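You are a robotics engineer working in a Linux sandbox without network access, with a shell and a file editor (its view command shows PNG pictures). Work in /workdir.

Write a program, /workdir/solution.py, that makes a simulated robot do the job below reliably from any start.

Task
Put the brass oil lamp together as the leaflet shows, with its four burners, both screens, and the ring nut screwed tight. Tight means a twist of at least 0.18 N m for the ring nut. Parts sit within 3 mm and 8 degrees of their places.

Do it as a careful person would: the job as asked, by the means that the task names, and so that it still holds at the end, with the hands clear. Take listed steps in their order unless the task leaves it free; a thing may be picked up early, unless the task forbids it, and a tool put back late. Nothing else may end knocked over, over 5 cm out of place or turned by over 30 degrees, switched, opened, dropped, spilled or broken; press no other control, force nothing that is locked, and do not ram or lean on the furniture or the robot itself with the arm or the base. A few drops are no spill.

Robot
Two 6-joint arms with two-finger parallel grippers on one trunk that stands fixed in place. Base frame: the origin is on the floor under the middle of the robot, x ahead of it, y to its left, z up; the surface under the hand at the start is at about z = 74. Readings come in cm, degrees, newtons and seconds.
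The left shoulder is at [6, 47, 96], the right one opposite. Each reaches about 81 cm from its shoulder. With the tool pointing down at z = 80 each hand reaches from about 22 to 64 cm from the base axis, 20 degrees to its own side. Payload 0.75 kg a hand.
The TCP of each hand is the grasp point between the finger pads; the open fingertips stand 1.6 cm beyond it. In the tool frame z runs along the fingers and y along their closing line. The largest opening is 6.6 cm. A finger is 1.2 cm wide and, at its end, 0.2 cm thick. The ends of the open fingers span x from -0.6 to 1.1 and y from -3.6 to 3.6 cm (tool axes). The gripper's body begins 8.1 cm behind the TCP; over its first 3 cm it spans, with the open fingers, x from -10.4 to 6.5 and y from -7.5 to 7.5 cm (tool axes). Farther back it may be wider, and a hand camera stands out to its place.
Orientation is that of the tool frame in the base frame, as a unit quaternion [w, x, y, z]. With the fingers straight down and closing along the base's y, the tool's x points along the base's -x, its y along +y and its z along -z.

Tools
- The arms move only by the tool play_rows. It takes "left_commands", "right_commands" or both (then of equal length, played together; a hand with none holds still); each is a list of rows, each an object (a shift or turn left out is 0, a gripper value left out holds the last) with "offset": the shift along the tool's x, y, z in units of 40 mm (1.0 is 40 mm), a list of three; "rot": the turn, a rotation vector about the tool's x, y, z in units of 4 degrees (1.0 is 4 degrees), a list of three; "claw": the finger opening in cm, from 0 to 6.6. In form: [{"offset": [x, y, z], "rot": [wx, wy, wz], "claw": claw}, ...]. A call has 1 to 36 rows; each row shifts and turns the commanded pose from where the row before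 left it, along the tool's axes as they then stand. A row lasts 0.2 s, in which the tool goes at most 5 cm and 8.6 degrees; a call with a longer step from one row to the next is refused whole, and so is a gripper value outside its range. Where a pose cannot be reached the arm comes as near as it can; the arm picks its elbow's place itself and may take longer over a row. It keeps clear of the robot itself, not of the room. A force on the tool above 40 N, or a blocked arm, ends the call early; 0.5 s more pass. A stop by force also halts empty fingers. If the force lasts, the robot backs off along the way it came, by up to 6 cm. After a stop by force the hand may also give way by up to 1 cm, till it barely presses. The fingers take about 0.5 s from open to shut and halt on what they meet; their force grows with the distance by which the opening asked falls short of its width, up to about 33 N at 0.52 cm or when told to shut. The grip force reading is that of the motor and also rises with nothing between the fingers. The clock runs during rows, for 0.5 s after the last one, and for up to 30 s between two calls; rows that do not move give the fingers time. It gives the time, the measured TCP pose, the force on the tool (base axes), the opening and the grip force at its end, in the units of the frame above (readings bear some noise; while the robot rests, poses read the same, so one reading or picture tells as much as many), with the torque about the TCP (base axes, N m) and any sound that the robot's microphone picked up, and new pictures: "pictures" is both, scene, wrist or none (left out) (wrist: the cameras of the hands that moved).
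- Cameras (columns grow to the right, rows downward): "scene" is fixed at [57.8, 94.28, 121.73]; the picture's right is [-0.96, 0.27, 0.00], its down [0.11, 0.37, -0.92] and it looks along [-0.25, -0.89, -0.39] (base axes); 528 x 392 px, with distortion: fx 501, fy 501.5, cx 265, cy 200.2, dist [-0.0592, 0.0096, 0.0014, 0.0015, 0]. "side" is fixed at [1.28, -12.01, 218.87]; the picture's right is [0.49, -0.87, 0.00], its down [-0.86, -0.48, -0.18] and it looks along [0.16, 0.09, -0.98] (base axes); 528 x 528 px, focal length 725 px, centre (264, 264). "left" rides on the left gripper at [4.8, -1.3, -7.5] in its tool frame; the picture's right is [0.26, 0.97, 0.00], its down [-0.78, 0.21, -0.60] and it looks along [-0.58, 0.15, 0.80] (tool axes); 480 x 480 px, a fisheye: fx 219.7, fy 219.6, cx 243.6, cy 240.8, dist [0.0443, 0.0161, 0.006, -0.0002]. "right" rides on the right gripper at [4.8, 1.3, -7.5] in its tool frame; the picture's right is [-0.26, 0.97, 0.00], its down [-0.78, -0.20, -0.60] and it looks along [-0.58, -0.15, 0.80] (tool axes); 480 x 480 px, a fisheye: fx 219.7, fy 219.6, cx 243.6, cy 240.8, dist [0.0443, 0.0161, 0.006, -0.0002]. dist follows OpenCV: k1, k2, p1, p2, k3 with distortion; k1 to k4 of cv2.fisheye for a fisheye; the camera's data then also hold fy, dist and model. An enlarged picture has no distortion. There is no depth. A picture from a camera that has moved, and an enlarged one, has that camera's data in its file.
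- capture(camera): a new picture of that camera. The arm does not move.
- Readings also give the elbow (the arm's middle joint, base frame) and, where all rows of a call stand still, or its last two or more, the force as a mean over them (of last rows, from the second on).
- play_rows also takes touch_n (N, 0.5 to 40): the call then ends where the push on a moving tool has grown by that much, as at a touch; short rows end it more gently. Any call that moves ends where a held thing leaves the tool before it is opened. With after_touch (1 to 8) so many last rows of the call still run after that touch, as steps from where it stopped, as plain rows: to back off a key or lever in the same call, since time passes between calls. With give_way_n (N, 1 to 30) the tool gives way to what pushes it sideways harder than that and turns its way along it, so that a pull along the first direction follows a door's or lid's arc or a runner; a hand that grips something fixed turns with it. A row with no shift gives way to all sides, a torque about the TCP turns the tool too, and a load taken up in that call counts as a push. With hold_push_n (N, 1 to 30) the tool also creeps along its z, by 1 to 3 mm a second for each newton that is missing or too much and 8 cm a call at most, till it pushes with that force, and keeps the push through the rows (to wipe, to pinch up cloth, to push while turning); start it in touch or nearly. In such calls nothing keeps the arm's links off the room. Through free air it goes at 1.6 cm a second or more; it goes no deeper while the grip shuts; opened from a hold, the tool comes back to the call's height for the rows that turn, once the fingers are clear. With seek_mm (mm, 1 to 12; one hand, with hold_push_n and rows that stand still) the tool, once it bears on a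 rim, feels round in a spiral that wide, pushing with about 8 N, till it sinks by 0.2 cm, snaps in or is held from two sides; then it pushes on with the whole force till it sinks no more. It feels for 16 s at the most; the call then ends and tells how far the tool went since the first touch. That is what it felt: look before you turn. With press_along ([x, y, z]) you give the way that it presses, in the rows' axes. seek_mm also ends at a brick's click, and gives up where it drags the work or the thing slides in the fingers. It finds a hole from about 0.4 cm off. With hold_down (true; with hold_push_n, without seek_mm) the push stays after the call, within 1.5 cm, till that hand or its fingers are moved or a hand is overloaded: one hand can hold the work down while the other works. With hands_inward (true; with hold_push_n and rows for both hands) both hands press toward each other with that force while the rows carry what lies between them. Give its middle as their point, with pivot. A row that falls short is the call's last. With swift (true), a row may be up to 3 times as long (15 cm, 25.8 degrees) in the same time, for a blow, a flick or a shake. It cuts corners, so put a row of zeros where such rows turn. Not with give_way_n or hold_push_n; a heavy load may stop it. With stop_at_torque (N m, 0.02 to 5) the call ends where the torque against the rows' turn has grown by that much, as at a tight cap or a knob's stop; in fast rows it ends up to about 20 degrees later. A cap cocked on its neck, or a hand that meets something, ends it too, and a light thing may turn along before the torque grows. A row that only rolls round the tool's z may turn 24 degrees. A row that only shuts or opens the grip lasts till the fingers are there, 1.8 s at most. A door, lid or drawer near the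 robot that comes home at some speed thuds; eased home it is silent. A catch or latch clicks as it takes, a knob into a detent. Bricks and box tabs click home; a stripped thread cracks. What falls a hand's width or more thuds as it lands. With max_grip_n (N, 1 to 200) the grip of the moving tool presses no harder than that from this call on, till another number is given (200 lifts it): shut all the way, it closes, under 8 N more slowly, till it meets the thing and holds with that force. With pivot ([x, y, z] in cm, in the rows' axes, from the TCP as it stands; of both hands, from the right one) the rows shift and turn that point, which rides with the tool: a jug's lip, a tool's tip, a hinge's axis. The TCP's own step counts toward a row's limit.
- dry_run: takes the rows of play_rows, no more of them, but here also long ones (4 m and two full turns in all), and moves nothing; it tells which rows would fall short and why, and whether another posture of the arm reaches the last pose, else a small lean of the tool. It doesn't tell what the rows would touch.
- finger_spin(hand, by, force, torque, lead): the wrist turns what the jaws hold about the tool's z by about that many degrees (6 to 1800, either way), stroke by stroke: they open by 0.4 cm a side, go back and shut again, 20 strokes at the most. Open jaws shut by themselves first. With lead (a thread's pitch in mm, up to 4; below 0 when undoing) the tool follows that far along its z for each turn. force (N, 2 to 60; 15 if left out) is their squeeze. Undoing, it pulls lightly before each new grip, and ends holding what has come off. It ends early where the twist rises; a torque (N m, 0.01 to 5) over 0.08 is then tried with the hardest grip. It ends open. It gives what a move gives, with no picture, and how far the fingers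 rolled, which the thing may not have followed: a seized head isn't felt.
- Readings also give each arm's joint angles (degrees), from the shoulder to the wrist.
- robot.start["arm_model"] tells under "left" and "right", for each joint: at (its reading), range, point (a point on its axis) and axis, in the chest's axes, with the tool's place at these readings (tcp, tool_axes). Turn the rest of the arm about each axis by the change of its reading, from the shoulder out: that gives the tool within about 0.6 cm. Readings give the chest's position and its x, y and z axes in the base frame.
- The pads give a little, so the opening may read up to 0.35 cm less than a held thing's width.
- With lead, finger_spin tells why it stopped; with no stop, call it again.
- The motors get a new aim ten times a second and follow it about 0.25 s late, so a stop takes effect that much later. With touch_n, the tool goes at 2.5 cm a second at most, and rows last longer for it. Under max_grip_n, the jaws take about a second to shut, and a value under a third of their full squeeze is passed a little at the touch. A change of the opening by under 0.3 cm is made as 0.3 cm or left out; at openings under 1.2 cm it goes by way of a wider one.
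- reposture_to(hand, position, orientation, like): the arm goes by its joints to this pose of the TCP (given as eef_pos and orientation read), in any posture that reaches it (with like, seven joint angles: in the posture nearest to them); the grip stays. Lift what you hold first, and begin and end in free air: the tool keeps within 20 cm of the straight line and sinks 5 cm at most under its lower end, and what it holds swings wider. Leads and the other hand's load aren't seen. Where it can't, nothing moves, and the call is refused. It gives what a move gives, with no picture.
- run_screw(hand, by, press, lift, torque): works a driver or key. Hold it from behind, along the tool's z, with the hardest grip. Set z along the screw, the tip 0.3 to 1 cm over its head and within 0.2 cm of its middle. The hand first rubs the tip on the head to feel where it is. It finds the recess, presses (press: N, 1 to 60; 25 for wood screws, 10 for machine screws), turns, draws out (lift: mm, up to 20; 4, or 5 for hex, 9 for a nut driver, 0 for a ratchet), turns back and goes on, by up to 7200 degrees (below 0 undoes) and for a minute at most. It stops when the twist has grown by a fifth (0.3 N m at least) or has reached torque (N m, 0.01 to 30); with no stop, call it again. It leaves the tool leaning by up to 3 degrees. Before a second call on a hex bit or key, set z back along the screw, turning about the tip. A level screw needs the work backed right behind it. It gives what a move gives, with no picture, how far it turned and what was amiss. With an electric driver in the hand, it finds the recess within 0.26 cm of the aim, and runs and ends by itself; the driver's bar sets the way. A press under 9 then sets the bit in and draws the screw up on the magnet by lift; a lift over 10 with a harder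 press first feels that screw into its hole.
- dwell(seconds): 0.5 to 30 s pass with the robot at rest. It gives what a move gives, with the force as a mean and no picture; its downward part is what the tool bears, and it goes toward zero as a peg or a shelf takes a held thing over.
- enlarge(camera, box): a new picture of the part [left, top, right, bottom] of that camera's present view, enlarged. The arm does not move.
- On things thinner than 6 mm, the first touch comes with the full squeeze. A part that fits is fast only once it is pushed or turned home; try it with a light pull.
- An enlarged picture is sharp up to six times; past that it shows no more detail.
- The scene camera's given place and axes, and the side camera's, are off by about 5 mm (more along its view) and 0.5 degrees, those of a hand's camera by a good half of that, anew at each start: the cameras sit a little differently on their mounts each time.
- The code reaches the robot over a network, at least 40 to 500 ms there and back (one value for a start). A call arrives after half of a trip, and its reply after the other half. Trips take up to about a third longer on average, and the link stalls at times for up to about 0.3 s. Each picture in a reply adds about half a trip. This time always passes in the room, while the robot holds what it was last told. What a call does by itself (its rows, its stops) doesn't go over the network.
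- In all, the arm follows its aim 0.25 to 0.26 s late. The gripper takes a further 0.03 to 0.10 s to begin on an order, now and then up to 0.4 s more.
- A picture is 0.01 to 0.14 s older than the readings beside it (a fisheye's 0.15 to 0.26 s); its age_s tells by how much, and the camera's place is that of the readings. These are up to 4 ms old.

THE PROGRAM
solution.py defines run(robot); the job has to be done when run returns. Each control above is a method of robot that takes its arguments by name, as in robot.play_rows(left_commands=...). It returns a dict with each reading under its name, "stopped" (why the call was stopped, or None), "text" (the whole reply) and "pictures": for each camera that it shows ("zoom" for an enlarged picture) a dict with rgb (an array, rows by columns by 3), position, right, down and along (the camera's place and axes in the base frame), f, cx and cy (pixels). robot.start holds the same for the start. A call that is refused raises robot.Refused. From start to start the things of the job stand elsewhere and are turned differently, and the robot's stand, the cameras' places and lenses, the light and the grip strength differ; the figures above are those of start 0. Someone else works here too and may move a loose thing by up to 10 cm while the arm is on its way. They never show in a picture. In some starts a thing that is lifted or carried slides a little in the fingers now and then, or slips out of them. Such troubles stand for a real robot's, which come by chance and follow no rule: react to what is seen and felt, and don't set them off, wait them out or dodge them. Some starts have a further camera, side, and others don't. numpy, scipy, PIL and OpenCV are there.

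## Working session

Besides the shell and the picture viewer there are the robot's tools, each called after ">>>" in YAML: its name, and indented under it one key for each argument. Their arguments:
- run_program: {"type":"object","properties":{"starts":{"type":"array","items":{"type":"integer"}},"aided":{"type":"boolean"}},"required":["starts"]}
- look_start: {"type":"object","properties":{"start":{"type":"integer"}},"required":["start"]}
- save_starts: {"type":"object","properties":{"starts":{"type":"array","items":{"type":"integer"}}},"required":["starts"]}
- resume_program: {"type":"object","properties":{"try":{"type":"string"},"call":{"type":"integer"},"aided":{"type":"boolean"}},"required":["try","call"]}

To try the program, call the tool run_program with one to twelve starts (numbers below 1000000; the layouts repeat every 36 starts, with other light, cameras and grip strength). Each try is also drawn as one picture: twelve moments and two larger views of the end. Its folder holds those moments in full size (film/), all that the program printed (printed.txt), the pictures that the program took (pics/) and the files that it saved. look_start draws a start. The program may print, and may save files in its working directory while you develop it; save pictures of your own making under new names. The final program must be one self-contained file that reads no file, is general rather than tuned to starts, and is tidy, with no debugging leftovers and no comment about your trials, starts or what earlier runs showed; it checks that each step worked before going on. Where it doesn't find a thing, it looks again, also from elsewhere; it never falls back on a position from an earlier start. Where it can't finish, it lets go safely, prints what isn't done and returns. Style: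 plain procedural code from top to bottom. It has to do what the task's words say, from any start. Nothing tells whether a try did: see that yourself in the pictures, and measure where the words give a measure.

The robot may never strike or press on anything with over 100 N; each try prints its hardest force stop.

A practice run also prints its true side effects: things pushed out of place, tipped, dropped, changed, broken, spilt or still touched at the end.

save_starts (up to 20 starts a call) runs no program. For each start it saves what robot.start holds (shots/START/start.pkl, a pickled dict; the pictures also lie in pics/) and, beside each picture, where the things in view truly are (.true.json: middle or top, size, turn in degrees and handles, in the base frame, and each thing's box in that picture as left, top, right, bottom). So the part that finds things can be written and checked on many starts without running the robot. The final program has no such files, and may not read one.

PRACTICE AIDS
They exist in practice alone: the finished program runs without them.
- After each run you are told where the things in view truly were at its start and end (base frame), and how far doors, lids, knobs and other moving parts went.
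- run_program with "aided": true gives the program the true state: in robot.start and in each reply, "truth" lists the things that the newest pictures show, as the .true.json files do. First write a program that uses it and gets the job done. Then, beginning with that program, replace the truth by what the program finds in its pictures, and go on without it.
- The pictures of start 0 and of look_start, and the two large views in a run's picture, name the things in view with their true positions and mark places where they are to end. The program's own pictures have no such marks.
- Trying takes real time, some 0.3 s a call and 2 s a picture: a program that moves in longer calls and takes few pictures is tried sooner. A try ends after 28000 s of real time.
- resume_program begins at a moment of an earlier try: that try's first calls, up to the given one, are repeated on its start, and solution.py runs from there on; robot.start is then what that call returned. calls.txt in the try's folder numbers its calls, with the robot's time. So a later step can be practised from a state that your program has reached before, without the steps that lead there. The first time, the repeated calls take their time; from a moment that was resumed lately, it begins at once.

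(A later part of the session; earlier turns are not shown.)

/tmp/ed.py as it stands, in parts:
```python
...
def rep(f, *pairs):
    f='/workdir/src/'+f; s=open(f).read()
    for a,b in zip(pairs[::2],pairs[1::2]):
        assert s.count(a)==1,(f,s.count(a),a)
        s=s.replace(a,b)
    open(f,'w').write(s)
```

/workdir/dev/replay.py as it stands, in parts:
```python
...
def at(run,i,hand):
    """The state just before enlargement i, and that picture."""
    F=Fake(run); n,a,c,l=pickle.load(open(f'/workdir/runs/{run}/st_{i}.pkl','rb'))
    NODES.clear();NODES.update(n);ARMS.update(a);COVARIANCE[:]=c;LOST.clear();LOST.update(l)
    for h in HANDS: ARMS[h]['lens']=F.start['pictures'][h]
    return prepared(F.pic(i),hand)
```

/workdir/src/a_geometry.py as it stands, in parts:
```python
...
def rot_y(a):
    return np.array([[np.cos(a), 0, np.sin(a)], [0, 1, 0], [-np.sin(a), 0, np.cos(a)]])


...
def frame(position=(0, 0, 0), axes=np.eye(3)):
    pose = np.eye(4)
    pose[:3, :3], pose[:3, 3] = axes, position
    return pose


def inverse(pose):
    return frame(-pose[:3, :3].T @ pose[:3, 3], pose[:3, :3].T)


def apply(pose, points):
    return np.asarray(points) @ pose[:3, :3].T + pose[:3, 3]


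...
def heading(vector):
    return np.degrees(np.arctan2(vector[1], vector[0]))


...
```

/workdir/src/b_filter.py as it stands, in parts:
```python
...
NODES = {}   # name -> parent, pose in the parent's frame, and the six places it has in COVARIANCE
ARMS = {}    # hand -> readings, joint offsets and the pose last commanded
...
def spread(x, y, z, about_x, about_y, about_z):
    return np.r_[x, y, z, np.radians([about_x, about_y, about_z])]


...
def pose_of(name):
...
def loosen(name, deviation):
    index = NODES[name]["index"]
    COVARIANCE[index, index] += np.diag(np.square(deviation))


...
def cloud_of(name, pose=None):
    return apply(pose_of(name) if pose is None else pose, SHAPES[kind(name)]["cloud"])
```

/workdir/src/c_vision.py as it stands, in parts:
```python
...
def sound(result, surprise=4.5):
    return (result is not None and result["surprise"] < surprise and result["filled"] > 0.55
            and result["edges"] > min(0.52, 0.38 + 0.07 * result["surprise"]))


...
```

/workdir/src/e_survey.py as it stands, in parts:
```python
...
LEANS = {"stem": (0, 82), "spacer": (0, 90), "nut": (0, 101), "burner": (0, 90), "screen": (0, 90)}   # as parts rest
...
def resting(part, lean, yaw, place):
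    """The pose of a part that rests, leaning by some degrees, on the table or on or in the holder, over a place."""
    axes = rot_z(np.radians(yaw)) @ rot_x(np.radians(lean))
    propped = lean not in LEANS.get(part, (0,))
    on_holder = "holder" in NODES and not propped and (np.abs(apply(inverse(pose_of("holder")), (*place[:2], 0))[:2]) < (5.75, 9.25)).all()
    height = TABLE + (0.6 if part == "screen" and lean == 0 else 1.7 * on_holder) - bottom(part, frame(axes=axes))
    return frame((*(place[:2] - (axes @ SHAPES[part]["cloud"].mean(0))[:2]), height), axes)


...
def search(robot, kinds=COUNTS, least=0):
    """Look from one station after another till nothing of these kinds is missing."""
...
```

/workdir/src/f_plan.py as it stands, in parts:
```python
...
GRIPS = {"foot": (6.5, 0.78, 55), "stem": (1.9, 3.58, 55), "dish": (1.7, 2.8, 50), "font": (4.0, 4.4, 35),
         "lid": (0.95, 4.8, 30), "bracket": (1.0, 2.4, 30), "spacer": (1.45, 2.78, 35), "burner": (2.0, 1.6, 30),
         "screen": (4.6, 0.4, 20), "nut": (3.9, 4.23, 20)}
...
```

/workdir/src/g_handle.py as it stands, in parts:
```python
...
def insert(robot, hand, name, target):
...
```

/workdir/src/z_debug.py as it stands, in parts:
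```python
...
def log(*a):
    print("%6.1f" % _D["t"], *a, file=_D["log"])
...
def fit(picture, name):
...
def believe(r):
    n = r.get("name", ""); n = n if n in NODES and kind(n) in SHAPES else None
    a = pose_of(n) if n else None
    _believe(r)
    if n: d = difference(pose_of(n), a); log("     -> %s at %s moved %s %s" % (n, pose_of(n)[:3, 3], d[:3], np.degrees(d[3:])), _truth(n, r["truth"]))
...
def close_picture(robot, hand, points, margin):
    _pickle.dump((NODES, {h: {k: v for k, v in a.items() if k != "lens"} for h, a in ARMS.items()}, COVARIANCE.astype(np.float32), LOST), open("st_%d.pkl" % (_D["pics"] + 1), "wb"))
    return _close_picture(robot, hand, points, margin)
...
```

```bash
cd /workdir/src; cat g_*.py
```

```text
# ---------------------------------------------------------------- taking and putting

def lose(name):
    on_table(name, pose_of(name), 3)
    LOST.add(name)


def find_again(robot, hand, name):
    """Look for a part that is not where it was: from here, and then from elsewhere."""
    lose(name)
    scan(robot, hand)
    search(robot)


def still_there(robot, hand, name):
    """Look at a loose part, and for it if it has been moved. True if it is about where it was."""
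    expected = pose_of(name)
    on_table(name, expected, 0.7)
    if not look(robot, hand, name, 3.2):
        find_again(robot, hand, name)
        return False
    return length(difference(pose_of(name), expected) * (1, 1, 1, 5, 5, 5)) < 1.5


def take_over(hand, name, grip):
    """Believe a part to ride with the hand that has shut on it, which has drawn it to the middle between the pads."""
    part, tool, spot = pose_of(name), pose_of(hand), apply(inverse(grip), PAD)
    part = frame(part[:3, 3] - tool[:3, 1] * apply(inverse(tool) @ part, spot)[1], part[:3, :3])
    put(name, hand, part, spread(0.15, 0.04, 0.15, 0.8, 3, 3 if kind(name) in SYMMETRY else 0.8))


def grasp(robot, name, goals):
    """Shut a hand on a part with a grip that suits one of the goals. Gives the hand, or None if the part has moved."""
    def aim(distance):
        tool = pose_of(name) @ inverse(grip)
        return tool @ frame((0, 0, -distance)) if name == "foot" else raised(tool, distance)

    _, hand, grip = plan(name, goals)
    if hand is None:
        raise Trouble("no hand can take the " + name)
    TRIED.append((hand, aim(0)))
    park(robot, OTHER[hand])
    travel(robot, hand, reach(hand, aim(7)), opening(name, pose_of(name), grip))
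    take_command(robot, hand)
    if not still_there(robot, hand, name):
        return None
    must(slide(robot, hand, aim(4.5)))
    for distance in (2.5, 1.0):
        must(slide(robot, hand, aim(distance)))
        expected = aim(0)
        if look(robot, hand, name, leeway=(3,)) is False or length(difference(aim(0), expected)[:3]) > 0.7:
            raise Trouble("the %s is not between the fingers" % name)
    must(slide(robot, hand, aim(0.4)))
    for _ in range(4):
        must(slide(robot, hand, aim(0.05)))
        off = np.abs(apply(inverse(aim(0)) @ pose_of(hand), PAD) - PAD) / (1, 2, 1)
        if off.max() < 0.22:
            break
    if off.max() > 0.6:
        raise Trouble("the hand doesn't get down to the " + name)
    jaws(robot, hand, 0)
    if not gripping(hand, girth(name, grip)):
        raise Trouble("the grip on the %s is amiss" % name)
    take_over(hand, name, grip)
    return hand


def gripping(hand, width=None):
    """Whether there is something between the shut fingers, and of that width if one is given."""
    return ARMS[hand]["width"] > 0.06 and (width is None or abs(ARMS[hand]["width"] + 0.1 - width) < 0.4)


def lift(robot, hand, name):
    """Raise a held part off what it stands on, or off the rod."""
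    place = apply(inverse(pose_of("foot")), pose_of(name)[:3, 3])
    height = ROD_TOP + 1.5 - place[2] if length(place[:2]) < 1 else 4
    path = [lifted(hand, ARMS[hand]["joints"], h) for h in np.linspace(0, max(height, 0.5), 12)]
    must(follow(robot, hand, path, 4))


def try_turns_of_nut(robot, hand):
    """The fingers may push the nut round its ring, which would fit the picture all the same. Take the best turn."""
    node, picture = NODES["nut"], close_picture(robot, hand, cloud_of("nut"), 2.0)
    middle, before, scores = np.array([0, 0, GRIPS["nut"][0]]), node["pose"], []
    loosen("nut", spread(0.2, 0.2, 0.2, 2.5, 2.5, 2.5))
    turns = np.arange(-42, 43, 7)
    poses = [before @ frame(middle, rot_y(np.radians(turn))) @ frame(-middle) for turn in turns]
    for node["pose"] in poses:
        result = fit(picture, "nut")
        scores.append(result["edges"] + result["filled"] - 0.02 * result["surprise"] if sound(result) else 0)
    node["pose"] = poses[np.argmax(scores - 0.001 * np.abs(turns))]


def check_grip(robot, hand, name):
    """Measure how a part sits in the fingers. If that can't be made out, the width has to show that it is there."""
    loosen(name, SLIDE)
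    if name == "nut":
        try_turns_of_nut(robot, hand)
    if gripping(hand) and (look(robot, hand, name, leeway=(1.5,)) or look(robot, hand, name, leeway=(5, 10))):
        return
    if not gripping(hand, girth(name, NODES[name]["pose"])):
        raise Trouble("the %s has slipped" % name)
    loosen(name, 5 * SLIDE)


def viewpoints(hand, point, sweep, elsewhere):
    """Postures from which the free hand's camera sees a point from the side, the best first."""
    worker, mount = OTHER[hand], NODES["camera " + hand]["pose"]
    sight, present = (heading(point - pose_of("camera " + eye)[:3, 3]) for eye in (worker, hand))
    body = mesh(*fingers(ARMS[worker]["width"], FINGER), *[block(*box) for box in HAND_BOXES])
    points = np.concatenate([obstacles(hand)] + [apply(tool, body["cloud"]) for tool in sweep])
    hiding = [(SHAPES[kind(name)], pose_of(name)) for name in things()] + [(body, sweep[0])]
    marks = point + np.array([(0, 0, z) for z in (0.1, 0.5, 1.0)])
    ranked, found = [], []
    for azimuth in YAWS:
        cost = 5 * np.cos(np.radians(azimuth - sight)) ** 2 + 8 * elsewhere * np.cos(np.radians(azimuth - present)) ** 2
        for dip in (10, 25, 40):
            for distance in (19, 24, 30):
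                axes, ray = pointing(azimuth, 65 - dip), pointing(azimuth, 90 - dip)[:, 2]
                q = joints_for(hand, frame(point - ray * distance - axes @ mount[:3, 3], axes))
                if q is not None:
                    ranked.append((cost + 2 * strain(q) + distance / 10 + ((dip - 22) / 30) ** 2
                                   + 0.3 * np.abs(q - ARMS[hand]["joints"]).max(), q))
    for cost, q in sorted(ranked, key=lambda entry: entry[0]) + [(np.inf, None)]:
        while found and found[0][0] <= cost:
            yield found.pop(0)[1]
        gap = 0 if q is None else clearance(hand, q, OPEN, points)
        if gap > 1:
            view = inverse(tool_at(hand, q) @ mount)
            hidden = np.any([covered(shape, view @ pose, apply(view, marks), 1.7) for shape, pose in hiding], 0).mean()
            found = sorted(found + [(cost + 6 * hidden + (4 - min(4, gap)) ** 2, q)], key=lambda entry: entry[0])


def watch(robot, hand, point, sweep, elsewhere=False):
    """Bring the free hand's camera to see a point, clear of the poses that the working hand will take."""
    for q, _ in zip(viewpoints(hand, point, sweep, elsewhere), range(15)):
        path = route(hand, q)
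        if path is not None:
            must(follow(robot, hand, path, 16, OPEN))
            return


def top_part():
    return max(filter(on_lamp, SEATS), key=SEATS.get, default="foot")


def check_lamp(robot, hand):
    """See that the lamp still stands where it stood."""
    expected = pose_of("foot")[:3, 3]
    marks = dict.fromkeys([name for name in ("font", top_part()) if on_lamp(name)] + ["foot"])
    for leeway in ((), (3, 10)):
        if any(any([look(robot, eye, name, leeway=leeway) for name in marks]) for eye in (hand, OTHER[hand])):
            break
    else:
        if not on_lamp("stem"):
            find_again(robot, hand, "foot")
    if length(pose_of("foot")[:3, 3] - expected) > 2:
        DONE.discard("foot")
        raise Trouble("the lamp has been moved")


def compare(robot, hand, name, parent, point):
    """With both cameras, measure round a point a held part and what it is to go onto. Gives the doubt that is left."""
    loosen(name, SLIDE)
    cloud = cloud_of(name)
    near = cloud[np.linalg.norm(cloud - apply(pose_of(name), (0, 0, 1)), axis=1) < 4]
    pictures = [close_picture(robot, eye, np.r_[points, [point, point - (0, 0, 2)]], 1.0)
                for eye, points in ((OTHER[hand], cloud if name == "dish" else near), (hand, near))]
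    part_seen = [observe(picture, name, leeway=(2,)) for picture in pictures]
    if not any(part_seen):
        check_grip(robot, hand, name)
        return np.inf
    if parent == "foot" and on_lamp("stem"):
        for picture in pictures:
            observe(picture, top_part())
    if not any([observe(picture, parent, leeway=(1.5,)) for picture in pictures]):
        return np.inf
    return largest_doubt((sensitivity(name, point) - sensitivity(parent, point))[:2])


def holding(name, target, height):
    """The tool's pose at which the held part is a height above its goal."""
    return raised(goal_pose(target), height) @ inverse(NODES[name]["pose"])


def mouth_of(target):
    """The top of the rod, or the mouth of the hole, by which a goal is reached."""
    return raised(goal_pose(target), target["rise"])[:3, 3]


def off_goal(name, target):
    return difference(pose_of(name), goal_pose(target))


def carry(robot, hand, name, goals):
    """Bring the held part over the easiest of its goals. Gives that goal."""
    for hover in (3, 1.5):
        target = best_goal(name, hand, NODES[name]["pose"], goals, {}, hover)[1]
        if target is not None:
            travel(robot, hand, reach(hand, holding(name, target, target["rise"] + hover)))
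            return target
    raise Trouble("the %s can't be put down as it is held" % name)


def line_up(robot, hand, name, target):
    """Come down in steps till the part hangs just over its rod or hole. Errors are mended on the way down only."""
    parent, rise, limit = target["parent"], target["rise"], 0.06 if kind(name) == "screen" else 0.1
    if parent != "foot":
        loosen(parent, spread(0, 0, 0, 0, 0, 2))
    clear = False
    for attempt in range(7):
        if not clear:
            if attempt:
                must(slide(robot, hand, holding(name, target, rise + 1.5)))
                compare(robot, hand, name, parent, mouth_of(target))
            watch(robot, OTHER[hand], mouth_of(target), [holding(name, target, rise * k) for k in (1, 0.5, 0)], attempt > 0)
            check_lamp(robot, OTHER[hand])
            compare(robot, hand, name, parent, mouth_of(target))
        for height in (1.4, 0.75, 0.35):
            must(slide(robot, hand, holding(name, target, rise + height)))
            clear = compare(robot, hand, name, parent, mouth_of(target)) < 0.11 + 0.01 * attempt
        off = off_goal(name, target)
        if clear and length(off[:2]) < limit + 0.006 * attempt ** 2 and length(off[3:5]) < 0.04 + 0.003 * attempt:
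            return
    raise Trouble("the %s can't be lined up" % name)


def lower(robot, hand, name, target):
    """Lower a part that is lined up, looking on the way. False if it sticks; one that slips out goes on by itself."""
    rise = target["rise"]
    first = max(0.0, rise - 1.5)
    for height in [rise - 0.6, *np.linspace(first, 0, int(first / 5) + 1 + (first > 0))]:
        reply = slide(robot, hand, holding(name, target, height), 3, free=False)
        if not gripping(hand):
            return True
        must(reply)
        compare(robot, hand, name, target["parent"], pose_of(name)[:3, 3])
        off = off_goal(name, target)
        if length(off[:2]) > 0.5 or off[2] > height + (0.9 if height else min(0.45, 0.35 * rise)) or np.degrees(length(off[3:5])) > 7:
            return False
    return True


def set_down(robot, hand, name, target):
    for height in (2, 0.8, 0):
        must(slide(robot, hand, holding(name, target, height), 3, free=height > 0))
    let_go(robot, hand, name, target)
    look(robot, hand, name)


def insert(robot, hand, name, target):
    for _ in range(7):
        try:
            line_up(robot, hand, name, target)
        except Trouble:
            if gripping(hand):
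                raise
            let_go(robot, hand, name, target)   # it has slipped out, and may have dropped into its place
            return confirm(robot, name, target, False)
        seated = lower(robot, hand, name, target)
        loosen("foot", spread(0.15, 0.15, 0, 0, 0, 0))   # the lamp may have been drawn aside a little
        if seated:
            let_go(robot, hand, name, target)
            return confirm(robot, name, target, kind(name) not in ("burner", "screen", "nut"))
        height = target["rise"] + 1.5 - off_goal(name, target)[2]
        must(slide(robot, hand, raised(pose_of(hand), height), 3, free=False))
    raise Trouble("the %s doesn't go into its place" % name)


def back_off(robot, hand):
    """Draw the open fingers back or, if there is more room that way, up."""
    tool, start, points = pose_of(hand), ARMS[hand]["joints"], obstacles(hand)
    points = points[np.linalg.norm(points - tool[:3, 3], axis=1) > 4]
    ends = [q for q in (joints_for(hand, tool @ frame((0, 0, -4))), lifted(hand, start, 4)) if q is not None]
    gaps = [min(1.2, *(clearance(hand, q, ARMS[hand]["width"], points) for q in (end, (start + end) / 2))) for end in ends]
    follow(robot, hand, [ends[np.argmax(gaps)]], 5)
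    if ARMS[hand]["adrift"]:
        take_command(robot, hand)


def let_go(robot, hand, name, target):
    jaws(robot, hand, min(OPEN, girth(name, NODES[name]["pose"]) + 1))
    pose = goal_pose(target)
    pose = pose @ turned(heading((inverse(pose) @ pose_of(name))[:3, 0]))
    if target["parent"] is None:
        on_table(name, pose, 0.4)
    else:
        put(name, target["parent"], pose, spread(0.05, 0.05, 0.15, 1.5, 1.5, 3 if kind(name) in SYMMETRY else 0.1))
    back_off(robot, hand)


def seen_on_lamp(robot, name):
    """Look at a part on the lamp from where the hands are, and then from elsewhere."""
    if any([look(robot, eye, name, leeway=(2,)) for eye in HANDS if showing(eye, name) > 0.3]):
        return True
    loosen(name, spread(0.1, 0.1, 0.3, 4, 4, 0))
    for eye in HANDS:
        park(robot, OTHER[eye])
        watch(robot, eye, apply(pose_of(name), SHAPES[kind(name)]["middle"]), [pose_of(OTHER[eye])])
        if look(robot, eye, name, leeway=(2,)):
            return True
    return False


def confirm(robot, name, target, threaded):
    """See that a part sits in its place, else it counts as loose again. One threaded on the rod can't have left it."""
    if not seen_on_lamp(robot, name):
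        if not threaded:
            lose(name)
            raise Trouble("the %s is not in its place" % name)
        return
    off = off_goal(name, target)
    if length(off[:3]) > 0.3 or np.degrees(length(off[3:6 if name == "bracket" else 5])) > 5.5:
        on_table(name, pose_of(name), 0.2)
        raise Trouble("the %s doesn't sit right" % name)


def move(robot, name, goals):
    """Take a part and put it at one of the goals, unless it turns out to have been moved."""
    hand = grasp(robot, name, goals)
    if hand is not None:
        lift(robot, hand, name)
        check_grip(robot, hand, name)
        target = carry(robot, hand, name, goals)
        check_grip(robot, hand, name)
        (insert if target["parent"] else set_down)(robot, hand, name, target)
        if "askew" in target:
            on_table(name, pose_of(name), 0.2)


def slide_foot(robot, site):
    """The foot is more than a hand may lift, so it is drawn over the table by its rod."""
    target = goal(None, frame(site, pose_of("foot")[:3, :3]), 0)
    hand = grasp(robot, "foot", [target])
    if hand is not None:
        tool = frame(pose_of(hand)[:3, 3] + (site - pose_of("foot")[:3, 3]) * (1, 1, 0), pose_of(hand)[:3, :3])
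        must(slide(robot, hand, tool, 3, free=False))
        let_go(robot, hand, "foot", goal(None, frame((*pose_of("foot")[:2, 3], TABLE)), 0))
        still_there(robot, hand, "foot")


# ---------------------------------------------------------------- screwing the nut down

RING_TOP = 6.1   # the height on the nut at which the TCP is held to pinch the top of the ring by its faces
TIGHT = 0.38     # N m as read at the wrist, whose friction adds about 0.05


def roll(robot, hand, degrees, sink=0.0, pace=8.0, **options):
    """Turn the last joint alone, by a pace in degrees a row."""
    start, count = ARMS[hand]["command"], int(abs(degrees) / pace) + 1
    return send(robot, hand, [start @ frame((0, 0, sink * share), rot_z(np.radians(degrees * share)))
                              for share in np.arange(1, count + 1) / count], **options)


def on_ring(hand):
    """The pose in which a hand pinches the ring from straight above, its wrist with room to turn on."""
    nut = NODES["nut"]["pose"]
    for turn in (0, 180):
        tool = pose_of("foot") @ frame((0, 0, nut[2, 3] + RING_TOP), pointing(heading(nut[:3, 0]) + turn, 0))
        q = joints_for(hand, tool)
        if q is not None and -136 < np.degrees(q[5]) < 46:
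            return tool
    raise Trouble("the nut is beyond the %s arm" % hand)


def measure_nut(robot):
    loosen("foot", spread(0.08, 0.08, 0, 0, 0, 0))
    for eye in HANDS:
        observe(close_picture(robot, eye, cloud_of("nut"), 1.0), "nut")


def stroke(robot, hand):
    """Pinch the ring, turn it by about half a turn and let go. True if it has come tight."""
    jaws(robot, hand, 0)
    if not 0.35 < ARMS[hand]["width"] < 1.2:
        raise Trouble("the grip on the nut's ring is amiss")
    start, twist = np.degrees(ARMS[hand]["joints"][5]), 0.0
    if roll(robot, hand, 90 - start, 0.1, stop_at_torque=0.2)["stopped"]:
        for _ in range(12):
            twist = roll(robot, hand, 4, pace=2.1)[hand + "_torque"][2]
            if twist > TIGHT:
                break
    turn = np.degrees(ARMS[hand]["joints"][5]) - start
    jaws(robot, hand, 5.8)
    NODES["nut"]["pose"] = raised(NODES["nut"]["pose"], -PITCH * turn / 360) @ turned(-turn)
    loosen("nut", spread(0, 0, 0.04, 0, 0, 6))
    return twist > TIGHT


def screw(robot):
    hand = nearest_hand(pose_of("foot")[:3, 3])
    if not seen_on_lamp(robot, "nut"):
        lose("nut")
        raise Trouble("the nut is not on the rod")
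    park(robot, OTHER[hand])
    travel(robot, hand, reach(hand, raised(on_ring(hand), 3)), 5.8)
    watch(robot, OTHER[hand], apply(pose_of("nut"), (0, 0, 1)), [on_ring(hand) @ turned(a) for a in range(0, 360, 45)])
    for _ in range(22):
        measure_nut(robot)
        off = difference(pose_of(hand), on_ring(hand))
        if length(off[:2]) > 0.2 or abs(off[2]) > 0.5 or abs(off[5]) > 0.1:
            for height in (0.6, 0):
                must(slide(robot, hand, raised(on_ring(hand), height)))
        if stroke(robot, hand):
            break
        if ARMS[hand]["adrift"]:
            take_command(robot, hand)
        must(roll(robot, hand, -180, -0.04))
    else:
        raise Trouble("the nut doesn't come tight")
    measure_nut(robot)
    back_off(robot, hand)
    if NODES["nut"]["pose"][2, 3] > NUT_HOME + 0.3:
        raise Trouble("the nut jams above its seat")
```

```bash
cd /workdir/src; cat h_*.py z_debug.py x_run.py; cat ../dev/replay.py ../dev/brief.sh ../dev/lu.sh
```

```text
# ---------------------------------------------------------------- the job

BURNERS, SCREENS = ["burner %d" % k for k in (1, 2, 3, 4)], ["screen 1", "screen 2"]
STEPS = ["survey", "foot", "stem", "dish", "font", *BURNERS, "lid", "bracket", "spacer", "nut", "tightening",
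         *SCREENS, "inspection"]
DONE = set()   # the steps, other than putting a part on, that are done


def steps_left():
    return [name for name in STEPS if name not in DONE and not on_lamp(name)]


def set_foot(robot):
    """Bring the foot to where the lamp can be built, first moving aside what is in the way."""
    site, blockers = lamp_site()
    if on_lamp("stem") or not blockers and length(site - pose_of("foot")[:3, 3]) < 1:
        DONE.add("foot")
    elif blockers:
        move(robot, blockers[0], stopovers(blockers[0], site))
    else:
        slide_foot(robot, site)


def inspect(robot):
    """See that nothing has fallen out since it was put in, and that the bracket lies between the spouts."""
    for name in ("font", "bracket"):
        loosen(name, spread(0, 0, 0, 0, 0, 1.5))
    for name in ["bracket", *SCREENS, *BURNERS]:
        if not seen_on_lamp(robot, name) and name != "bracket":
            lose(name)
            raise Trouble("the %s is no longer in its place" % name)
    if abs(heading((inverse(pose_of("font")) @ pose_of("bracket"))[:3, 0]) % 90 - 45) > 8:
        print("not done: the bracket has turned from its place between the spouts")


def work_on(robot, name):
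    """Take the next move toward a step."""
    if any(map(held, HANDS)):
        for hand in filter(held, HANDS):
            free_hand(robot, hand)
    elif name in ("survey", "tightening", "inspection"):
        {"survey": survey, "tightening": screw, "inspection": inspect}[name](robot)
        DONE.add(name)
    elif LOST:
        search(robot)
    elif name == "foot":
        set_foot(robot)
    else:
        alike = [other for other in steps_left() if kind(other) == kind(name)]
        if len(alike) > 1:
            name = min(alike, key=lambda other: plan(other, seats(other))[0])
        goals = next_goals(name)
        move(robot, *((name, goals) if plan(name, goals)[1] else in_the_way(name)))


def free_hand(robot, hand):
    """After trouble, set down what a hand still holds, open it and draw it back."""
    name = held(hand)
    if name not in (None, "foot") and gripping(hand):
        lift(robot, hand, name)
        take_command(robot, hand)
        park(robot, OTHER[hand])
        goals = stopovers(name, pose_of("foot")[:3, 3], lying=True)
        goals += [goal(None, as_held(name, other["pose"]), 1, other["cost"] + 50) for other in goals]
        return set_down(robot, hand, name, carry(robot, hand, name, goals))
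    jaws(robot, hand, min(OPEN, max(ARMS[hand]["width"], 2) + 1))
    if name is not None:
        lose(name)
    back_off(robot, hand)


def recover(robot):
    for hand in sorted(HANDS, key=lambda hand: held(hand) is not None):
        for _ in range(3):
            try:
                if held(hand) or not held(OTHER[hand]):
                    free_hand(robot, hand)
                break
            except (Trouble, robot.Refused) as trouble:
                print(trouble)


def work(robot):
    setbacks = []
    for _ in range(70):
        if not steps_left() or len(setbacks) > 16 or any(setbacks.count(one) > 4 for one in setbacks):
            break
        try:
            work_on(robot, steps_left()[0])
        except (Trouble, robot.Refused) as trouble:
            print(trouble)
            setbacks += [str(trouble)] * (3 if str(trouble).startswith("not found") else 1)
            recover(robot)
    for hand in HANDS:
        try:
            park(robot, hand)
        except (Trouble, robot.Refused) as trouble:
            print(trouble)
    print("not done: " + ", ".join(steps_left()) if steps_left() else "the lamp is put together")


def run(robot):
    for memory in (DONE, LOST, TRIED, VIEWS):
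        memory.clear()
    begin(robot)
    work(robot)


# ======================================================== development aids (not part of the final program)
import time as _time, pickle as _pickle, traceback as _tb
np.set_printoptions(precision=2, suppress=True, linewidth=200)
_D = {"n": 0, "log": open("log.txt", "w", buffering=1), "t": 0.0, "truth": {}, "pics": 0, "cpu": _time.process_time(), "fits": []}
def log(*a):
    print("%6.1f" % _D["t"], *a, file=_D["log"])
_note = note
def note(reply):
    _D["t"] = reply["t"]; _D["reply"] = reply
    if reply.get("stopped"): log("STOPPED", reply["stopped"])
    for w in ("thud", "click", "crack", "sound", "heard"):
        for l in reply["text"].split("\n"):
            if w in l.lower(): log("SOUND", l[:200])
    return _note(reply)
_KEY = {"lamp foot": "foot", "baluster stem": "stem", "drip dish": "dish", "oil font": "font", "copper lid": "lid", "screen bracket": "bracket",
        "ball spacer": "spacer", "ring nut": "nut", "wick burner": "burner", "green screen": "screen", "burner holder": "holder", "leaflet": "leaflet"}
def _truth(name, truth):
    c = apply(pose_of(name), SHAPES[kind(name)]["middle"])
    ts = [t for t in truth or [] if _KEY.get(t["name"]) == kind(name)]
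    if not ts: return ""
    t = min(ts, key=lambda t: length(np.array(t["centre"]) - c))
    return "true %s yaw %s tilt %s err %s" % (t["centre"], t["yaw"], t["tilt"], c - t["centre"])
class _Spy:
    def __init__(self, robot): self.r = robot; self.start = robot.start; self.Refused = robot.Refused
    def __getattr__(self, k):
        def call(**kw):
            r = getattr(self.r, k)(**kw); _D["calls"] = _D.get("calls", 0) + 1
            if k in ("capture", "enlarge"):
                _D["pics"] += 1; _D["truth"] = r.get("truth")
                for p in r["pictures"].values(): p["id"] = _D["pics"]; p["truth"] = r.get("truth")
            return r
        return call
_fit = fit
def fit(picture, name):
    r = _fit(picture, name); _D["n"] += 1
    im = picture["rgb"][..., ::-1].copy()
    if r is not None:
        for u in r["places"]: cv2.circle(im, tuple(np.round(u * 16).astype(int).tolist()), 12, (255, 0, 255) if sound(r) else (255, 255, 0), -1, cv2.LINE_AA, 4)
        r["name"] = name; r["truth"] = picture.get("truth")
    txt = "none" if r is None else "e%.2f f%.2f s%.1f n%d%s" % (r["edges"], r["filled"], r["surprise"], len(r["places"]), "" if sound(r) else " BAD")
    cv2.putText(im, txt, (4, 470), 0, .55, (0, 255, 255), 1)
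    cv2.imwrite("f%03d_%s.jpg" % (_D["n"], name.replace(" ", "")), im, [1, 88])
    log("  fit f%03d pic %d %s %s: %s" % (_D["n"], picture.get("id", 0), picture["hand"], name, txt))
    if _D.get("keep") and r is not None and sound(r) and name not in HANDS:
        _D["fits"].append((name, {k: picture[k] for k in ("id", "f", "cx", "cy", "hand")}, inverse(pose_of("camera " + picture["hand"])) @ pose_of(name), r["information"], r["pull"], ARMS[picture["hand"]]["joints"].copy()))
    return r
_believe = believe
def believe(r):
    n = r.get("name", ""); n = n if n in NODES and kind(n) in SHAPES else None
    a = pose_of(n) if n else None
    _believe(r)
    if n: d = difference(pose_of(n), a); log("     -> %s at %s moved %s %s" % (n, pose_of(n)[:3, 3], d[:3], np.degrees(d[3:])), _truth(n, r["truth"]))
def report(truth=None):
    for h in HANDS:
        sd = np.sqrt(np.diag(COVARIANCE))
        log(h, "offsets", np.degrees(ARMS[h]["offsets"]), "sd", np.degrees(sd[NODES["joints " + h]["index"]]), "mount", NODES["camera " + h]["pose"][:3, 3], sd[NODES["camera " + h]["index"]][:3], "lag", np.degrees(ARMS[h]["lag"]).round(2).tolist())
    for n in things():
        M = pose_of(n); log(n, M[:3, 3], "yaw %.1f tilt %.1f" % (np.degrees(np.arctan2(M[1, 0], M[0, 0])), np.degrees(np.arccos(min(1, M[2, 2])))), "LOST" * (n in LOST), _truth(n, truth))
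def all_truth(robot):
    return [t for c in ("side", "scene") if c in robot.start["pictures"] for t in robot.capture(camera=c).get("truth") or []]
def save_state(tag):
    _pickle.dump((NODES, {h: {k: v for k, v in a.items()} for h, a in ARMS.items()}, COVARIANCE, LOST, _D.get("calls", 0), DONE), open("state_%s.pkl" % tag, "wb"))
    log("STATE", tag, "call", _D.get("calls", 0))
def load_state(path):
    n, a, c, l, calls, done = _pickle.load(open(path, "rb")); DONE.update(done)
    NODES.update(n); ARMS.update(a); COVARIANCE[:] = c; LOST.update(l); _D["calls"] = calls
_jaws = jaws
def jaws(robot, hand, width, **k):
    r = _jaws(robot, hand, width, **k); log("  jaws", hand, width, "->", r[hand + "_gripper_width"], r[hand + "_gripper_force"], r[hand + "_wrist_force"]); return r
_follow = follow
def follow(robot, hand, path, speed, claw=None, free=True, **k):
    r = _follow(robot, hand, path, speed, claw, free, **k); T = pose_of(hand); d = difference(T, tool_at(hand, path[-1]))
    log("  move", hand, "call", _D.get("calls", 0), T[:3, 3], "az %.0f tilt %.0f" % (heading(T[:3, 2]), angle_between(T[:3, 2], np.array([0, 0, -1.0]))), "miss", d[:3], "%.1f" % np.degrees(length(d[3:])), "F", r[hand + "_wrist_force"], "w", r[hand + "_gripper_width"]); return r
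def _traced(fn):
    def wrapped(*a, **k):
        log(">", fn.__name__, *[x for x in a if isinstance(x, (str, int, float))])
        try: return fn(*a, **k)
        except Trouble as e: log("<", fn.__name__, "TROUBLE", e); raise
    return wrapped
for _n in ("in_the_way", "scan", "move", "screw", "watch", "insert", "set_down", "let_go", "search", "grasp", "slide_foot", "find_again", "free_hand", "inspect", "confirm", "lose", "take_command", "check_lamp", "lower"):
    if _n in globals(): globals()[_n] = _traced(globals()[_n])
_compare = compare
def compare(robot, hand, name, parent, point):
    r = _compare(robot, hand, name, parent, point)
    log("  compare", name, "%.3f" % r); return r
_close_picture = close_picture
def close_picture(robot, hand, points, margin):
    _pickle.dump((NODES, {h: {k: v for k, v in a.items() if k != "lens"} for h, a in ARMS.items()}, COVARIANCE.astype(np.float32), LOST), open("st_%d.pkl" % (_D["pics"] + 1), "wb"))
    return _close_picture(robot, hand, points, margin)
_off_goal = off_goal
def off_goal(name, target):
    o = _off_goal(name, target); log("  off", name, o[:3], np.degrees(o[3:])); return o
_stroke = stroke
def stroke(robot, hand):
    o = difference(pose_of(hand), on_ring(hand)); r = _stroke(robot, hand)
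    log("  stroke: hand off", o[:3], "nut above home %.2f" % (NODES["nut"]["pose"][2, 3] - NUT_HOME), r); return r
_roll = roll
def roll(robot, hand, degrees, *a, **k):
    r = _roll(robot, hand, degrees, *a, **k)
    if degrees > 0: log("  roll %.0f" % degrees, r[hand + "_torque"], r[hand + "_gripper_width"])
    return r
_lamp_site = lamp_site
def lamp_site():
    r = _lamp_site(); log("site", r, "foot", pose_of("foot")[:3, 3]); return r
_work_on = work_on
def work_on(robot, name):
    _D["step"] = _D.get("step", 0) + 1
    if name != "survey": save_state("%02d%s" % (_D["step"], name.replace(" ", "")))
    log("== work_on", name, "cpu %.0f" % (_time.process_time() - _D["cpu"]))
    try: _work_on(robot, name)
    except Trouble as e: log("== TROUBLE", e); raise
    if name == "survey": report(robot.start.get("truth"))
_run = run
def run(robot):
    robot = _Spy(robot)
    try: _run(robot)
    except Exception: print(_tb.format_exc()[-700:]); log(_tb.format_exc())
    report(all_truth(robot))
    print("t", _D["t"], "pics", _D["pics"], "cpu %.0f" % (_time.process_time() - _D["cpu"]))
from lib import *
import glob
class Fake:
    """Plays back the pictures of a run; an enlargement is the recorded one, from the same place, that lies nearest."""
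    def __init__(s,run):
        s.pics=[]; n=int(run.split('start')[1]); s.start=load(n)
        for f in sorted(glob.glob(f'/workdir/runs/{run}/pics/*.json'),key=lambda f:int(os.path.basename(f).split('_')[0])):
            if 'true' in f or os.path.basename(f).startswith('000'): continue
            d=json.load(open(f)); d['file']=f[:-4]+'png'; s.pics.append(d)
        s.mount={h:inverse(read_tool(s.start,h))@camera_pose(s.start['pictures'][h]) for h in HANDS}; s.r=dict(s.start)
    def pic(s,i):
        d=dict(s.pics[i-1]); d['rgb']=cv2.imread(d['file'])[...,::-1].copy(); return d
    def goto(s,i,hand):
        p=s.pic(i); T=camera_pose(p)@inverse(s.mount[hand]); x,y,z,w=Rotation.from_matrix(T[:3,:3]).as_quat()
        s.r[hand+'_eef_pos']=T[:3,3]; s.r[hand+'_orientation']=[w,x,y,z]; note(s.r); return prepared(p,hand)
def at(run,i,hand):
    """The state just before enlargement i, and that picture."""
    F=Fake(run); n,a,c,l=pickle.load(open(f'/workdir/runs/{run}/st_{i}.pkl','rb'))
    NODES.clear();NODES.update(n);ARMS.update(a);COVARIANCE[:]=c;LOST.clear();LOST.update(l)
    for h in HANDS: ARMS[h]['lens']=F.start['pictures'][h]
    return prepared(F.pic(i),hand)
#!/bin/bash
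# brief.sh run pattern nth before after : log without the bulk
W=400 /workdir/dev/ctx.sh "$@" | sed -e 's/true \[[^]]*\] yaw [^ ]* //' -e 's/ moved .* tilt / tilt /' -e 's/call [0-9]* //' -e 's/  */ /g' | cut -c1-${W:-130}
#!/bin/bash
# lu.sh run nth : the insert before the nth trouble, compactly
f=/workdir/runs/$1/log.txt; n=$(grep -n "== TROUBLE" $f | sed -n "${2:-1}p" | cut -d: -f1)
m=$(head -$n $f | grep -n "> insert" | tail -1 | cut -d: -f1)
sed -n "$m,${n}p" $f | grep -v -- "   -> " | sed -e 's/^ *[0-9.]* *//' -e 's/call [0-9]* //' -e 's/  */ /g' -e 's/ F \[.*//' -e 's/^fit \(f[0-9]*\) pic [0-9]* \(.\)[a-z]* /\1\2 /' | awk '{ if ($0 ~ /^f[0-9]/) printf "%s | ", $0; else print }' | cut -c1-${W:-330}
```

```bash
cd /workdir/src; cat ../dev/ed.py; head -30 ../dev/lib.py; python - <<'E'
import sys; sys.path.insert(0,'/workdir/dev')
from ed import rep
rep('g_handle.py', '''    node, picture = NODES["nut"], close_picture(robot, hand, cloud_of("nut"), 2.0)
    middle, before, scores = np.array([0, 0, GRIPS["nut"][0]]), node["pose"], []
    loosen("nut", spread(0.2, 0.2, 0.2, 2.5, 2.5, 2.5))
    turns = np.arange(-42, 43, 7)
    poses = [before @ frame(middle, rot_y(np.radians(turn))) @ frame(-middle) for turn in turns]
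    for node["pose"] in poses:
        result = fit(picture, "nut")
        scores.append(result["edges"] + result["filled"] - 0.02 * result["surprise"] if sound(result) else 0)
    node["pose"] = poses[np.argmax(scores - 0.001 * np.abs(turns))]
''', '''    picture = close_picture(robot, hand, cloud_of("nut"), 2.0)
    if picture is None:
        return
    middle, turns, scores = np.array([0, 0, GRIPS["nut"][0]]), np.arange(-42, 43, 7), []
    poses = [NODES["nut"]["pose"] @ frame(middle, rot_y(np.radians(turn))) @ frame(-middle) for turn in turns]
    loosen("nut", spread(0.2, 0.2, 0.2, 2.5, 2.5, 2.5))
    for pose in poses:
        NODES["nut"]["pose"] = pose
        result = fit(picture, "nut")
        scores.append(result["edges"] + result["filled"] - 0.02 * result["surprise"] if sound(result) else 0)
    NODES["nut"]["pose"] = poses[np.argmax(np.array(scores) - 0.001 * np.abs(turns))]
''')
rep('e_survey.py', '''    propped = lean not in LEANS.get(part, (0,))
    on_holder = "holder" in NODES and not propped and (np.abs(apply(inverse(pose_of("holder")), (*place[:2], 0))[:2]) < (5.75, 9.25)).all()
''', '''    on_holder = ("holder" in NODES and lean in LEANS.get(part, (0,))
                 and (np.abs(apply(inverse(pose_of("holder")), (*place[:2], 0))[:2]) < (5.75, 9.25)).all())
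''')
E
grep -n "nut" ../runs/033_start36/log.txt | grep -v "^.*scan" | sed -n '/STATE 14nut/,/STATE 15nut/p' | cut -c1-200 | head -50
```

```text
import sys
def rep(f, *pairs):
    f='/workdir/src/'+f; s=open(f).read()
    for a,b in zip(pairs[::2],pairs[1::2]):
        assert s.count(a)==1,(f,s.count(a),a)
        s=s.replace(a,b)
    open(f,'w').write(s)
import glob,sys,os
sys.path.insert(0,'/workdir/dev')
exec(''.join(open(f).read() for f in sorted(glob.glob('/workdir/src/[a-h]_*.py'))))
import pickle,json
from truth import truth,load
np.set_printoptions(precision=2,suppress=True,linewidth=200)
KEY={"lamp foot": "foot", "baluster stem": "stem", "drip dish": "dish", "oil font": "font", "copper lid": "lid", "screen bracket": "bracket",
        "ball spacer": "spacer", "ring nut": "nut", "wick burner": "burner", "green screen": "screen", "burner holder": "holder", "leaflet": "leaflet"}
def true_pose(t):
    k=KEY[t['name']]; R=rot_z(np.radians(t['yaw']+(45 if k=='font' else 90 if k in('leaflet','screen') else 0)))@rot_x(np.radians(t['tilt']))
    M=frame(np.array(t['centre'])-R@SHAPES[k]['middle'],R)
    if t['tilt']==0 and abs(M[2,3]-74)<.15: M[2,3]=74
    return M
1541: 969.4 STATE 14nut call 571
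1542: 969.4 == work_on nut cpu 227
1543: 969.4 > move nut
1544: 969.4 > grasp nut
1548: 993.3   fit f568 pic 330 left nut: e0.81 f0.99 s0.2 n211
1549: 993.3      -> nut at [39.85 -5.46 75.51] moved [-0.01 -0.09  0.  ] [-0.1   0.21  0.17] true [39.4, -2.5, 74.9] yaw -165.0 tilt 101 err [-0.34 -0.12 -0.01]
1552: 998.0   fit f569 pic 331 left nut: e0.82 f0.99 s0.8 n218
1553: 998.0      -> nut at [39.83 -5.45 75.5 ] moved [-0.02  0.01 -0.01] [-0.01  0.96 -0.35] true [39.4, -2.5, 74.9] yaw -165.0 tilt 101 err [-0.35 -0.11 -0.  ]
1555:1000.4   fit f570 pic 332 left nut: e0.81 f0.99 s0.6 n215
1556:1000.4      -> nut at [39.83 -5.45 75.49] moved [ 0.   -0.   -0.01] [ 0.12  0.34 -0.17] true [39.4, -2.5, 74.9] yaw -165.0 tilt 101 err [-0.34 -0.11  0.  ]
1561:1008.3   fit f571 pic 333 left nut: e0.55 f0.84 s1.5 n294
1562:1008.3      -> nut at [38.25 -5.77 79.71] moved [-0.05 -0.13  0.06] [-1.85 -6.09  1.72] true [39.3, -2.8, 79.0] yaw -172.0 tilt 101 err [-0.57 -0.07  0.07]
1564:1021.9   fit f572 pic 334 left nut: e0.63 f0.83 s1.1 n204
1565:1021.9      -> nut at [27.11 -0.98 98.19] moved [ 0.02 -0.03 -0.01] [-0.56 -0.58  0.18] true [27.5, -1.1, 101.3] yaw 74.0 tilt 18 err [-0.45  0.16 -0.11]
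1566:1021.9 > insert left nut
1576:1027.9   fit f576 pic 338 right nut: e0.59 f0.72 s1.8 n315
1577:1027.9      -> nut at [27.01 -0.81 97.88] moved [ 0.    0.12 -0.06] [-0.15 -0.64 -0.74] true [27.4, -1.1, 101.0] yaw 75.0 tilt 17 err [-0.47  0.33 -0.11]
1578:1027.9   fit f577 pic 339 left nut: e0.63 f0.82 s0.7 n259
1579:1027.9      -> nut at [27.01 -0.83 97.88] moved [-0.   -0.02  0.  ] [-0.2   0.09  0.04] true [27.4, -1.1, 101.0] yaw 75.0 tilt 17 err [-0.47  0.32 -0.11]
1588:1027.9   compare nut 0.058
1590:1033.6   fit f582 pic 340 right nut: e0.59 f0.74 s1.6 n178
1591:1033.6      -> nut at [27.01 -0.95 96.63] moved [0.03 0.01 0.03] [-0.11  0.24 -0.14] true [27.4, -1.2, 99.8] yaw 75.0 tilt 17 err [-0.4   0.26 -0.16]
1592:1033.6   fit f583 pic 341 left nut: e0.64 f0.83 s0.8 n310
1593:1033.6      -> nut at [27.   -0.96 96.63] moved [-0.01 -0.   -0.  ] [-0.1  -0.    0.07] true [27.4, -1.2, 99.8] yaw 75.0 tilt 17 err [-0.4   0.27 -0.16]
1602:1033.6   compare nut 0.042
1604:1036.9   fit f588 pic 342 right nut: e0.58 f0.74 s0.9 n192
1605:1036.9      -> nut at [27.02 -0.94 95.78] moved [ 0.   -0.02 -0.01] [-0.1   0.11  0.03] true [27.5, -1.1, 98.9] yaw 76.0 tilt 16 err [-0.47  0.16 -0.12]
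1606:1036.9   fit f589 pic 343 left nut: e0.63 f0.83 s0.4 n349
1607:1036.9      -> nut at [27.02 -0.94 95.78] moved [-0.  0. -0.] [0.06 0.01 0.07] true [27.5, -1.1, 98.8] yaw 76.0 tilt 16 err [-0.47  0.16 -0.02]
1616:1036.9   compare nut 0.035
1618:1040.0   fit f594 pic 344 right nut: e0.58 f0.74 s0.9 n193
1619:1040.0      -> nut at [27.03 -0.86 95.47] moved [ 0.   -0.02  0.01] [-0.07  0.02 -0.04] true [27.5, -1.1, 98.6] yaw 76.0 tilt 16 err [-0.46  0.23 -0.12]
1620:1040.0   fit f595 pic 345 left nut: e0.65 f0.84 s0.5 n369
1621:1040.0      -> nut at [27.03 -0.86 95.47] moved [-0.    0.01 -0.  ] [ 0.07 -0.    0.05] true [27.5, -1.1, 98.6] yaw 76.0 tilt 16 err [-0.46  0.23 -0.12]
1630:1040.0   compare nut 0.033
1631:1040.0   off nut [0.01 0.04 1.1 ] [0.27 0.21 0.2 ]
1632:1040.0 > lower left nut
1634:1043.8   fit f600 pic 346 right nut: e0.55 f0.72 s2.7 n199
1635:1043.8      -> nut at [27.07 -0.96 94.89] moved [-0.07 -0.04  0.  ] [0.07 1.25 0.61] true [27.5, -1.1, 98.0] yaw 77.0 tilt 16 err [-0.39  0.14 -0.1 ]
1636:1043.8   fit f601 pic 347 left nut: e0.64 f0.85 s1.1 n195
1637:1043.8      -> nut at [27.07 -0.95 94.88] moved [-0.01  0.01 -0.01] [-0.02 -0.03  0.04] true [27.5, -1.1, 98.0] yaw 77.0 tilt 16 err [-0.4   0.15 -0.11]
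1645:1043.8   compare nut 0.033
1646:1043.8   off nut [ 0.05 -0.03  0.53] [0.15 0.68 0.45]
1648:1047.3   fit f606 pic 348 right nut: e0.53 f0.68 s4.0 n203
1649:1047.3      -> nut at [27.08 -1.   94.64] moved [-0.11 -0.03  0.01] [0.22 2.04 1.  ] true [27.5, -1.1, 97.8] yaw 77.0 tilt 16 err [-0.36  0.09 -0.16]
1650:1047.3   fit f607 pic 349 left nut: e0.65 f0.85 s2.0 n191
1651:1047.3      -> nut at [27.07 -0.99 94.62] moved [-0.02  0.01 -0.01] [-0.11 -0.03  0.05] true [27.5, -1.1, 97.8] yaw 77.0 tilt 16 err [-0.38  0.11 -0.17]
1658:1047.3   compare nut inf
1659:1047.3   off nut [ 0.07 -0.07  0.3 ] [0.04 1.19 0.75]
1660:1047.3 > let_go left nut
```

```bash
cd /workdir/dev; cat > tn.py <<'E'
from replay import *
import re
# for each run: the first held-nut picture; compare tilt (true) with the best turn
for run in sys.argv[1:]:
    L=open(f'/workdir/runs/{run}/log.txt').read().split('\n')
    on=False; k=0
    for i,l in enumerate(L):
        if '> grasp nut' in l: on=True; k=0; held_=False
        if on and 'jaws' in l and ' 0 ->' in l: held_=True
        if on and held_ and ' nut:' in l and 'fit' in l:
            m=re.search(r'pic (\d+) (\w+) nut',l); pid,hand=int(m[1]),m[2]
            tr=re.search(r'yaw (\S+) tilt (\S+)',L[i+1])
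            pic=at(run,pid,hand)
            if NODES['nut']['parent']!=hand: on=False; continue
            middle, turns, scores = np.array([0, 0, GRIPS["nut"][0]]), np.arange(-42, 43, 7), []
            poses = [NODES["nut"]["pose"] @ frame(middle, rot_y(np.radians(turn))) @ frame(-middle) for turn in turns]
            loosen("nut", spread(0.2, 0.2, 0.2, 2.5, 2.5, 2.5)); rs=[]
            for pose in poses:
                NODES["nut"]["pose"] = pose
                result = fit(pic, "nut"); rs.append(result)
                scores.append(result["edges"] + result["filled"] - 0.02 * result["surprise"] if sound(result) else 0)
            b=np.argmax(np.array(scores) - 0.001 * np.abs(turns)); NODES['nut']['pose']=poses[b]
            if rs[b]: believe(rs[b])
            M=pose_of('nut')
            print(run,pid,'w %.1f'%ARMS[hand]['width'],'best',turns[b],'scores',np.array(scores),'tilt %.0f yaw %.0f'%(np.degrees(np.arccos(M[2,2])),heading(M[:3,0])),'true',tr and tr.groups())
            k+=1
            if k==2: on=False
E
time python tn.py 033_start36 033_start48 033_start38 033_start40 033_start41 033_start42 033_start43 033_start44 033_start45 033_start46
```

```text
Traceback (most recent call last):
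  File "/workdir/dev/tn.py", line 13, in <module>
    pic=at(run,pid,hand)
  File "/workdir/dev/replay.py", line 18, in at
    F=Fake(run); n,a,c,l=pickle.load(open(f'/workdir/runs/{run}/st_{i}.pkl','rb'))
  File "/workdir/dev/replay.py", line 6, in __init__
    s.pics=[]; n=int(run.split('start')[1]); s.start=load(n)
                                                     ~~~~^^^
  File "/workdir/dev/truth.py", line 8, in load
    def load(s): return pickle.load(open(f'/workdir/shots/{s}/start.pkl','rb'))
                                    ~~~~^^^^^^^^^^^^^^^^^^^^^^^^^^^^^^^^^^^^^^
FileNotFoundError: [Errno 2] No such file or directory: '/workdir/shots/36/start.pkl'

real	0m2.028s
user	0m1.202s
sys	0m0.224s
```

```bash
cd /workdir/dev; cat truth.py; ls ../runs/033_start36 | grep -v "^f[0-9]\|^st_"; ls ../runs/033_start36/pics | head; cat ../runs/033_start36/pics/000_left.json; df -h /workdir | tail -1; du -sh ../runs
```

```text
import json,glob,pickle
def truth(s):
    th={}
    for f in glob.glob(f'/workdir/shots/{s}/pics/*.true.json'):
        for t in json.load(open(f))['things']:
            th[(t['name'],tuple(t['centre']))]=t
    return [th[k] for k in sorted(th)]
def load(s): return pickle.load(open(f'/workdir/shots/{s}/start.pkl','rb'))
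calls.txt
film
film.png
log.txt
pics
printed.txt
solution.py
state_02foot.pkl
state_03foot.pkl
state_04stem.pkl
state_05dish.pkl
state_06font.pkl
state_07burner1.pkl
state_08burner2.pkl
state_09burner3.pkl
state_10burner3.pkl
state_11lid.pkl
state_12bracket.pkl
state_13spacer.pkl
state_14nut.pkl
state_15nut.pkl
state_16nut.pkl
000_left.json
000_left.png
000_right.json
000_right.png
000_scene.json
000_scene.png
000_side.json
000_side.png
006_zoom.json
006_zoom.png
{"position": [23.25, 6.25, 112.9], "right": [-0.2551, 0.9668, 0.0145], "down": [0.78, 0.1969, 0.594], "along": [0.5715, 0.1629, -0.8043], "f": 219.7, "cx": 243.6, "cy": 240.8, "fy": 219.6, "dist": [0.0443, 0.0161, 0.006, -0.0002], "model": "fisheye", "age_s": 0.159}/dev/vda        252G   16G   66G  19% /
14G	../runs
```

>>> save_starts:
  starts: [36,38,40,41,42,43,44,45,46,48]

```text
shots/36: start.pkl, pics/000_scene.true.json, pics/000_right.true.json, pics/000_left.true.json, pics/000_side.true.json
shots/38: start.pkl, pics/000_scene.true.json, pics/000_right.true.json, pics/000_left.true.json, pics/000_side.true.json
shots/40: start.pkl, pics/000_scene.true.json, pics/000_right.true.json, pics/000_left.true.json, pics/000_side.true.json
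shots/41: start.pkl, pics/000_scene.true.json, pics/000_right.true.json, pics/000_left.true.json, pics/000_side.true.json
shots/42: start.pkl, pics/000_scene.true.json, pics/000_right.true.json, pics/000_left.true.json, pics/000_side.true.json
shots/43: start.pkl, pics/000_scene.true.json, pics/000_right.true.json, pics/000_left.true.json, pics/000_side.true.json
shots/44: start.pkl, pics/000_scene.true.json, pics/000_right.true.json, pics/000_left.true.json, pics/000_side.true.json
shots/45: start.pkl, pics/000_scene.true.json, pics/000_right.true.json, pics/000_left.true.json, pics/000_side.true.json
shots/46: start.pkl, pics/000_scene.true.json, pics/000_right.true.json, pics/000_left.true.json, pics/000_side.true.json
shots/48: start.pkl, pics/000_scene.true.json, pics/000_right.true.json, pics/000_left.true.json, pics/000_side.true.json
```

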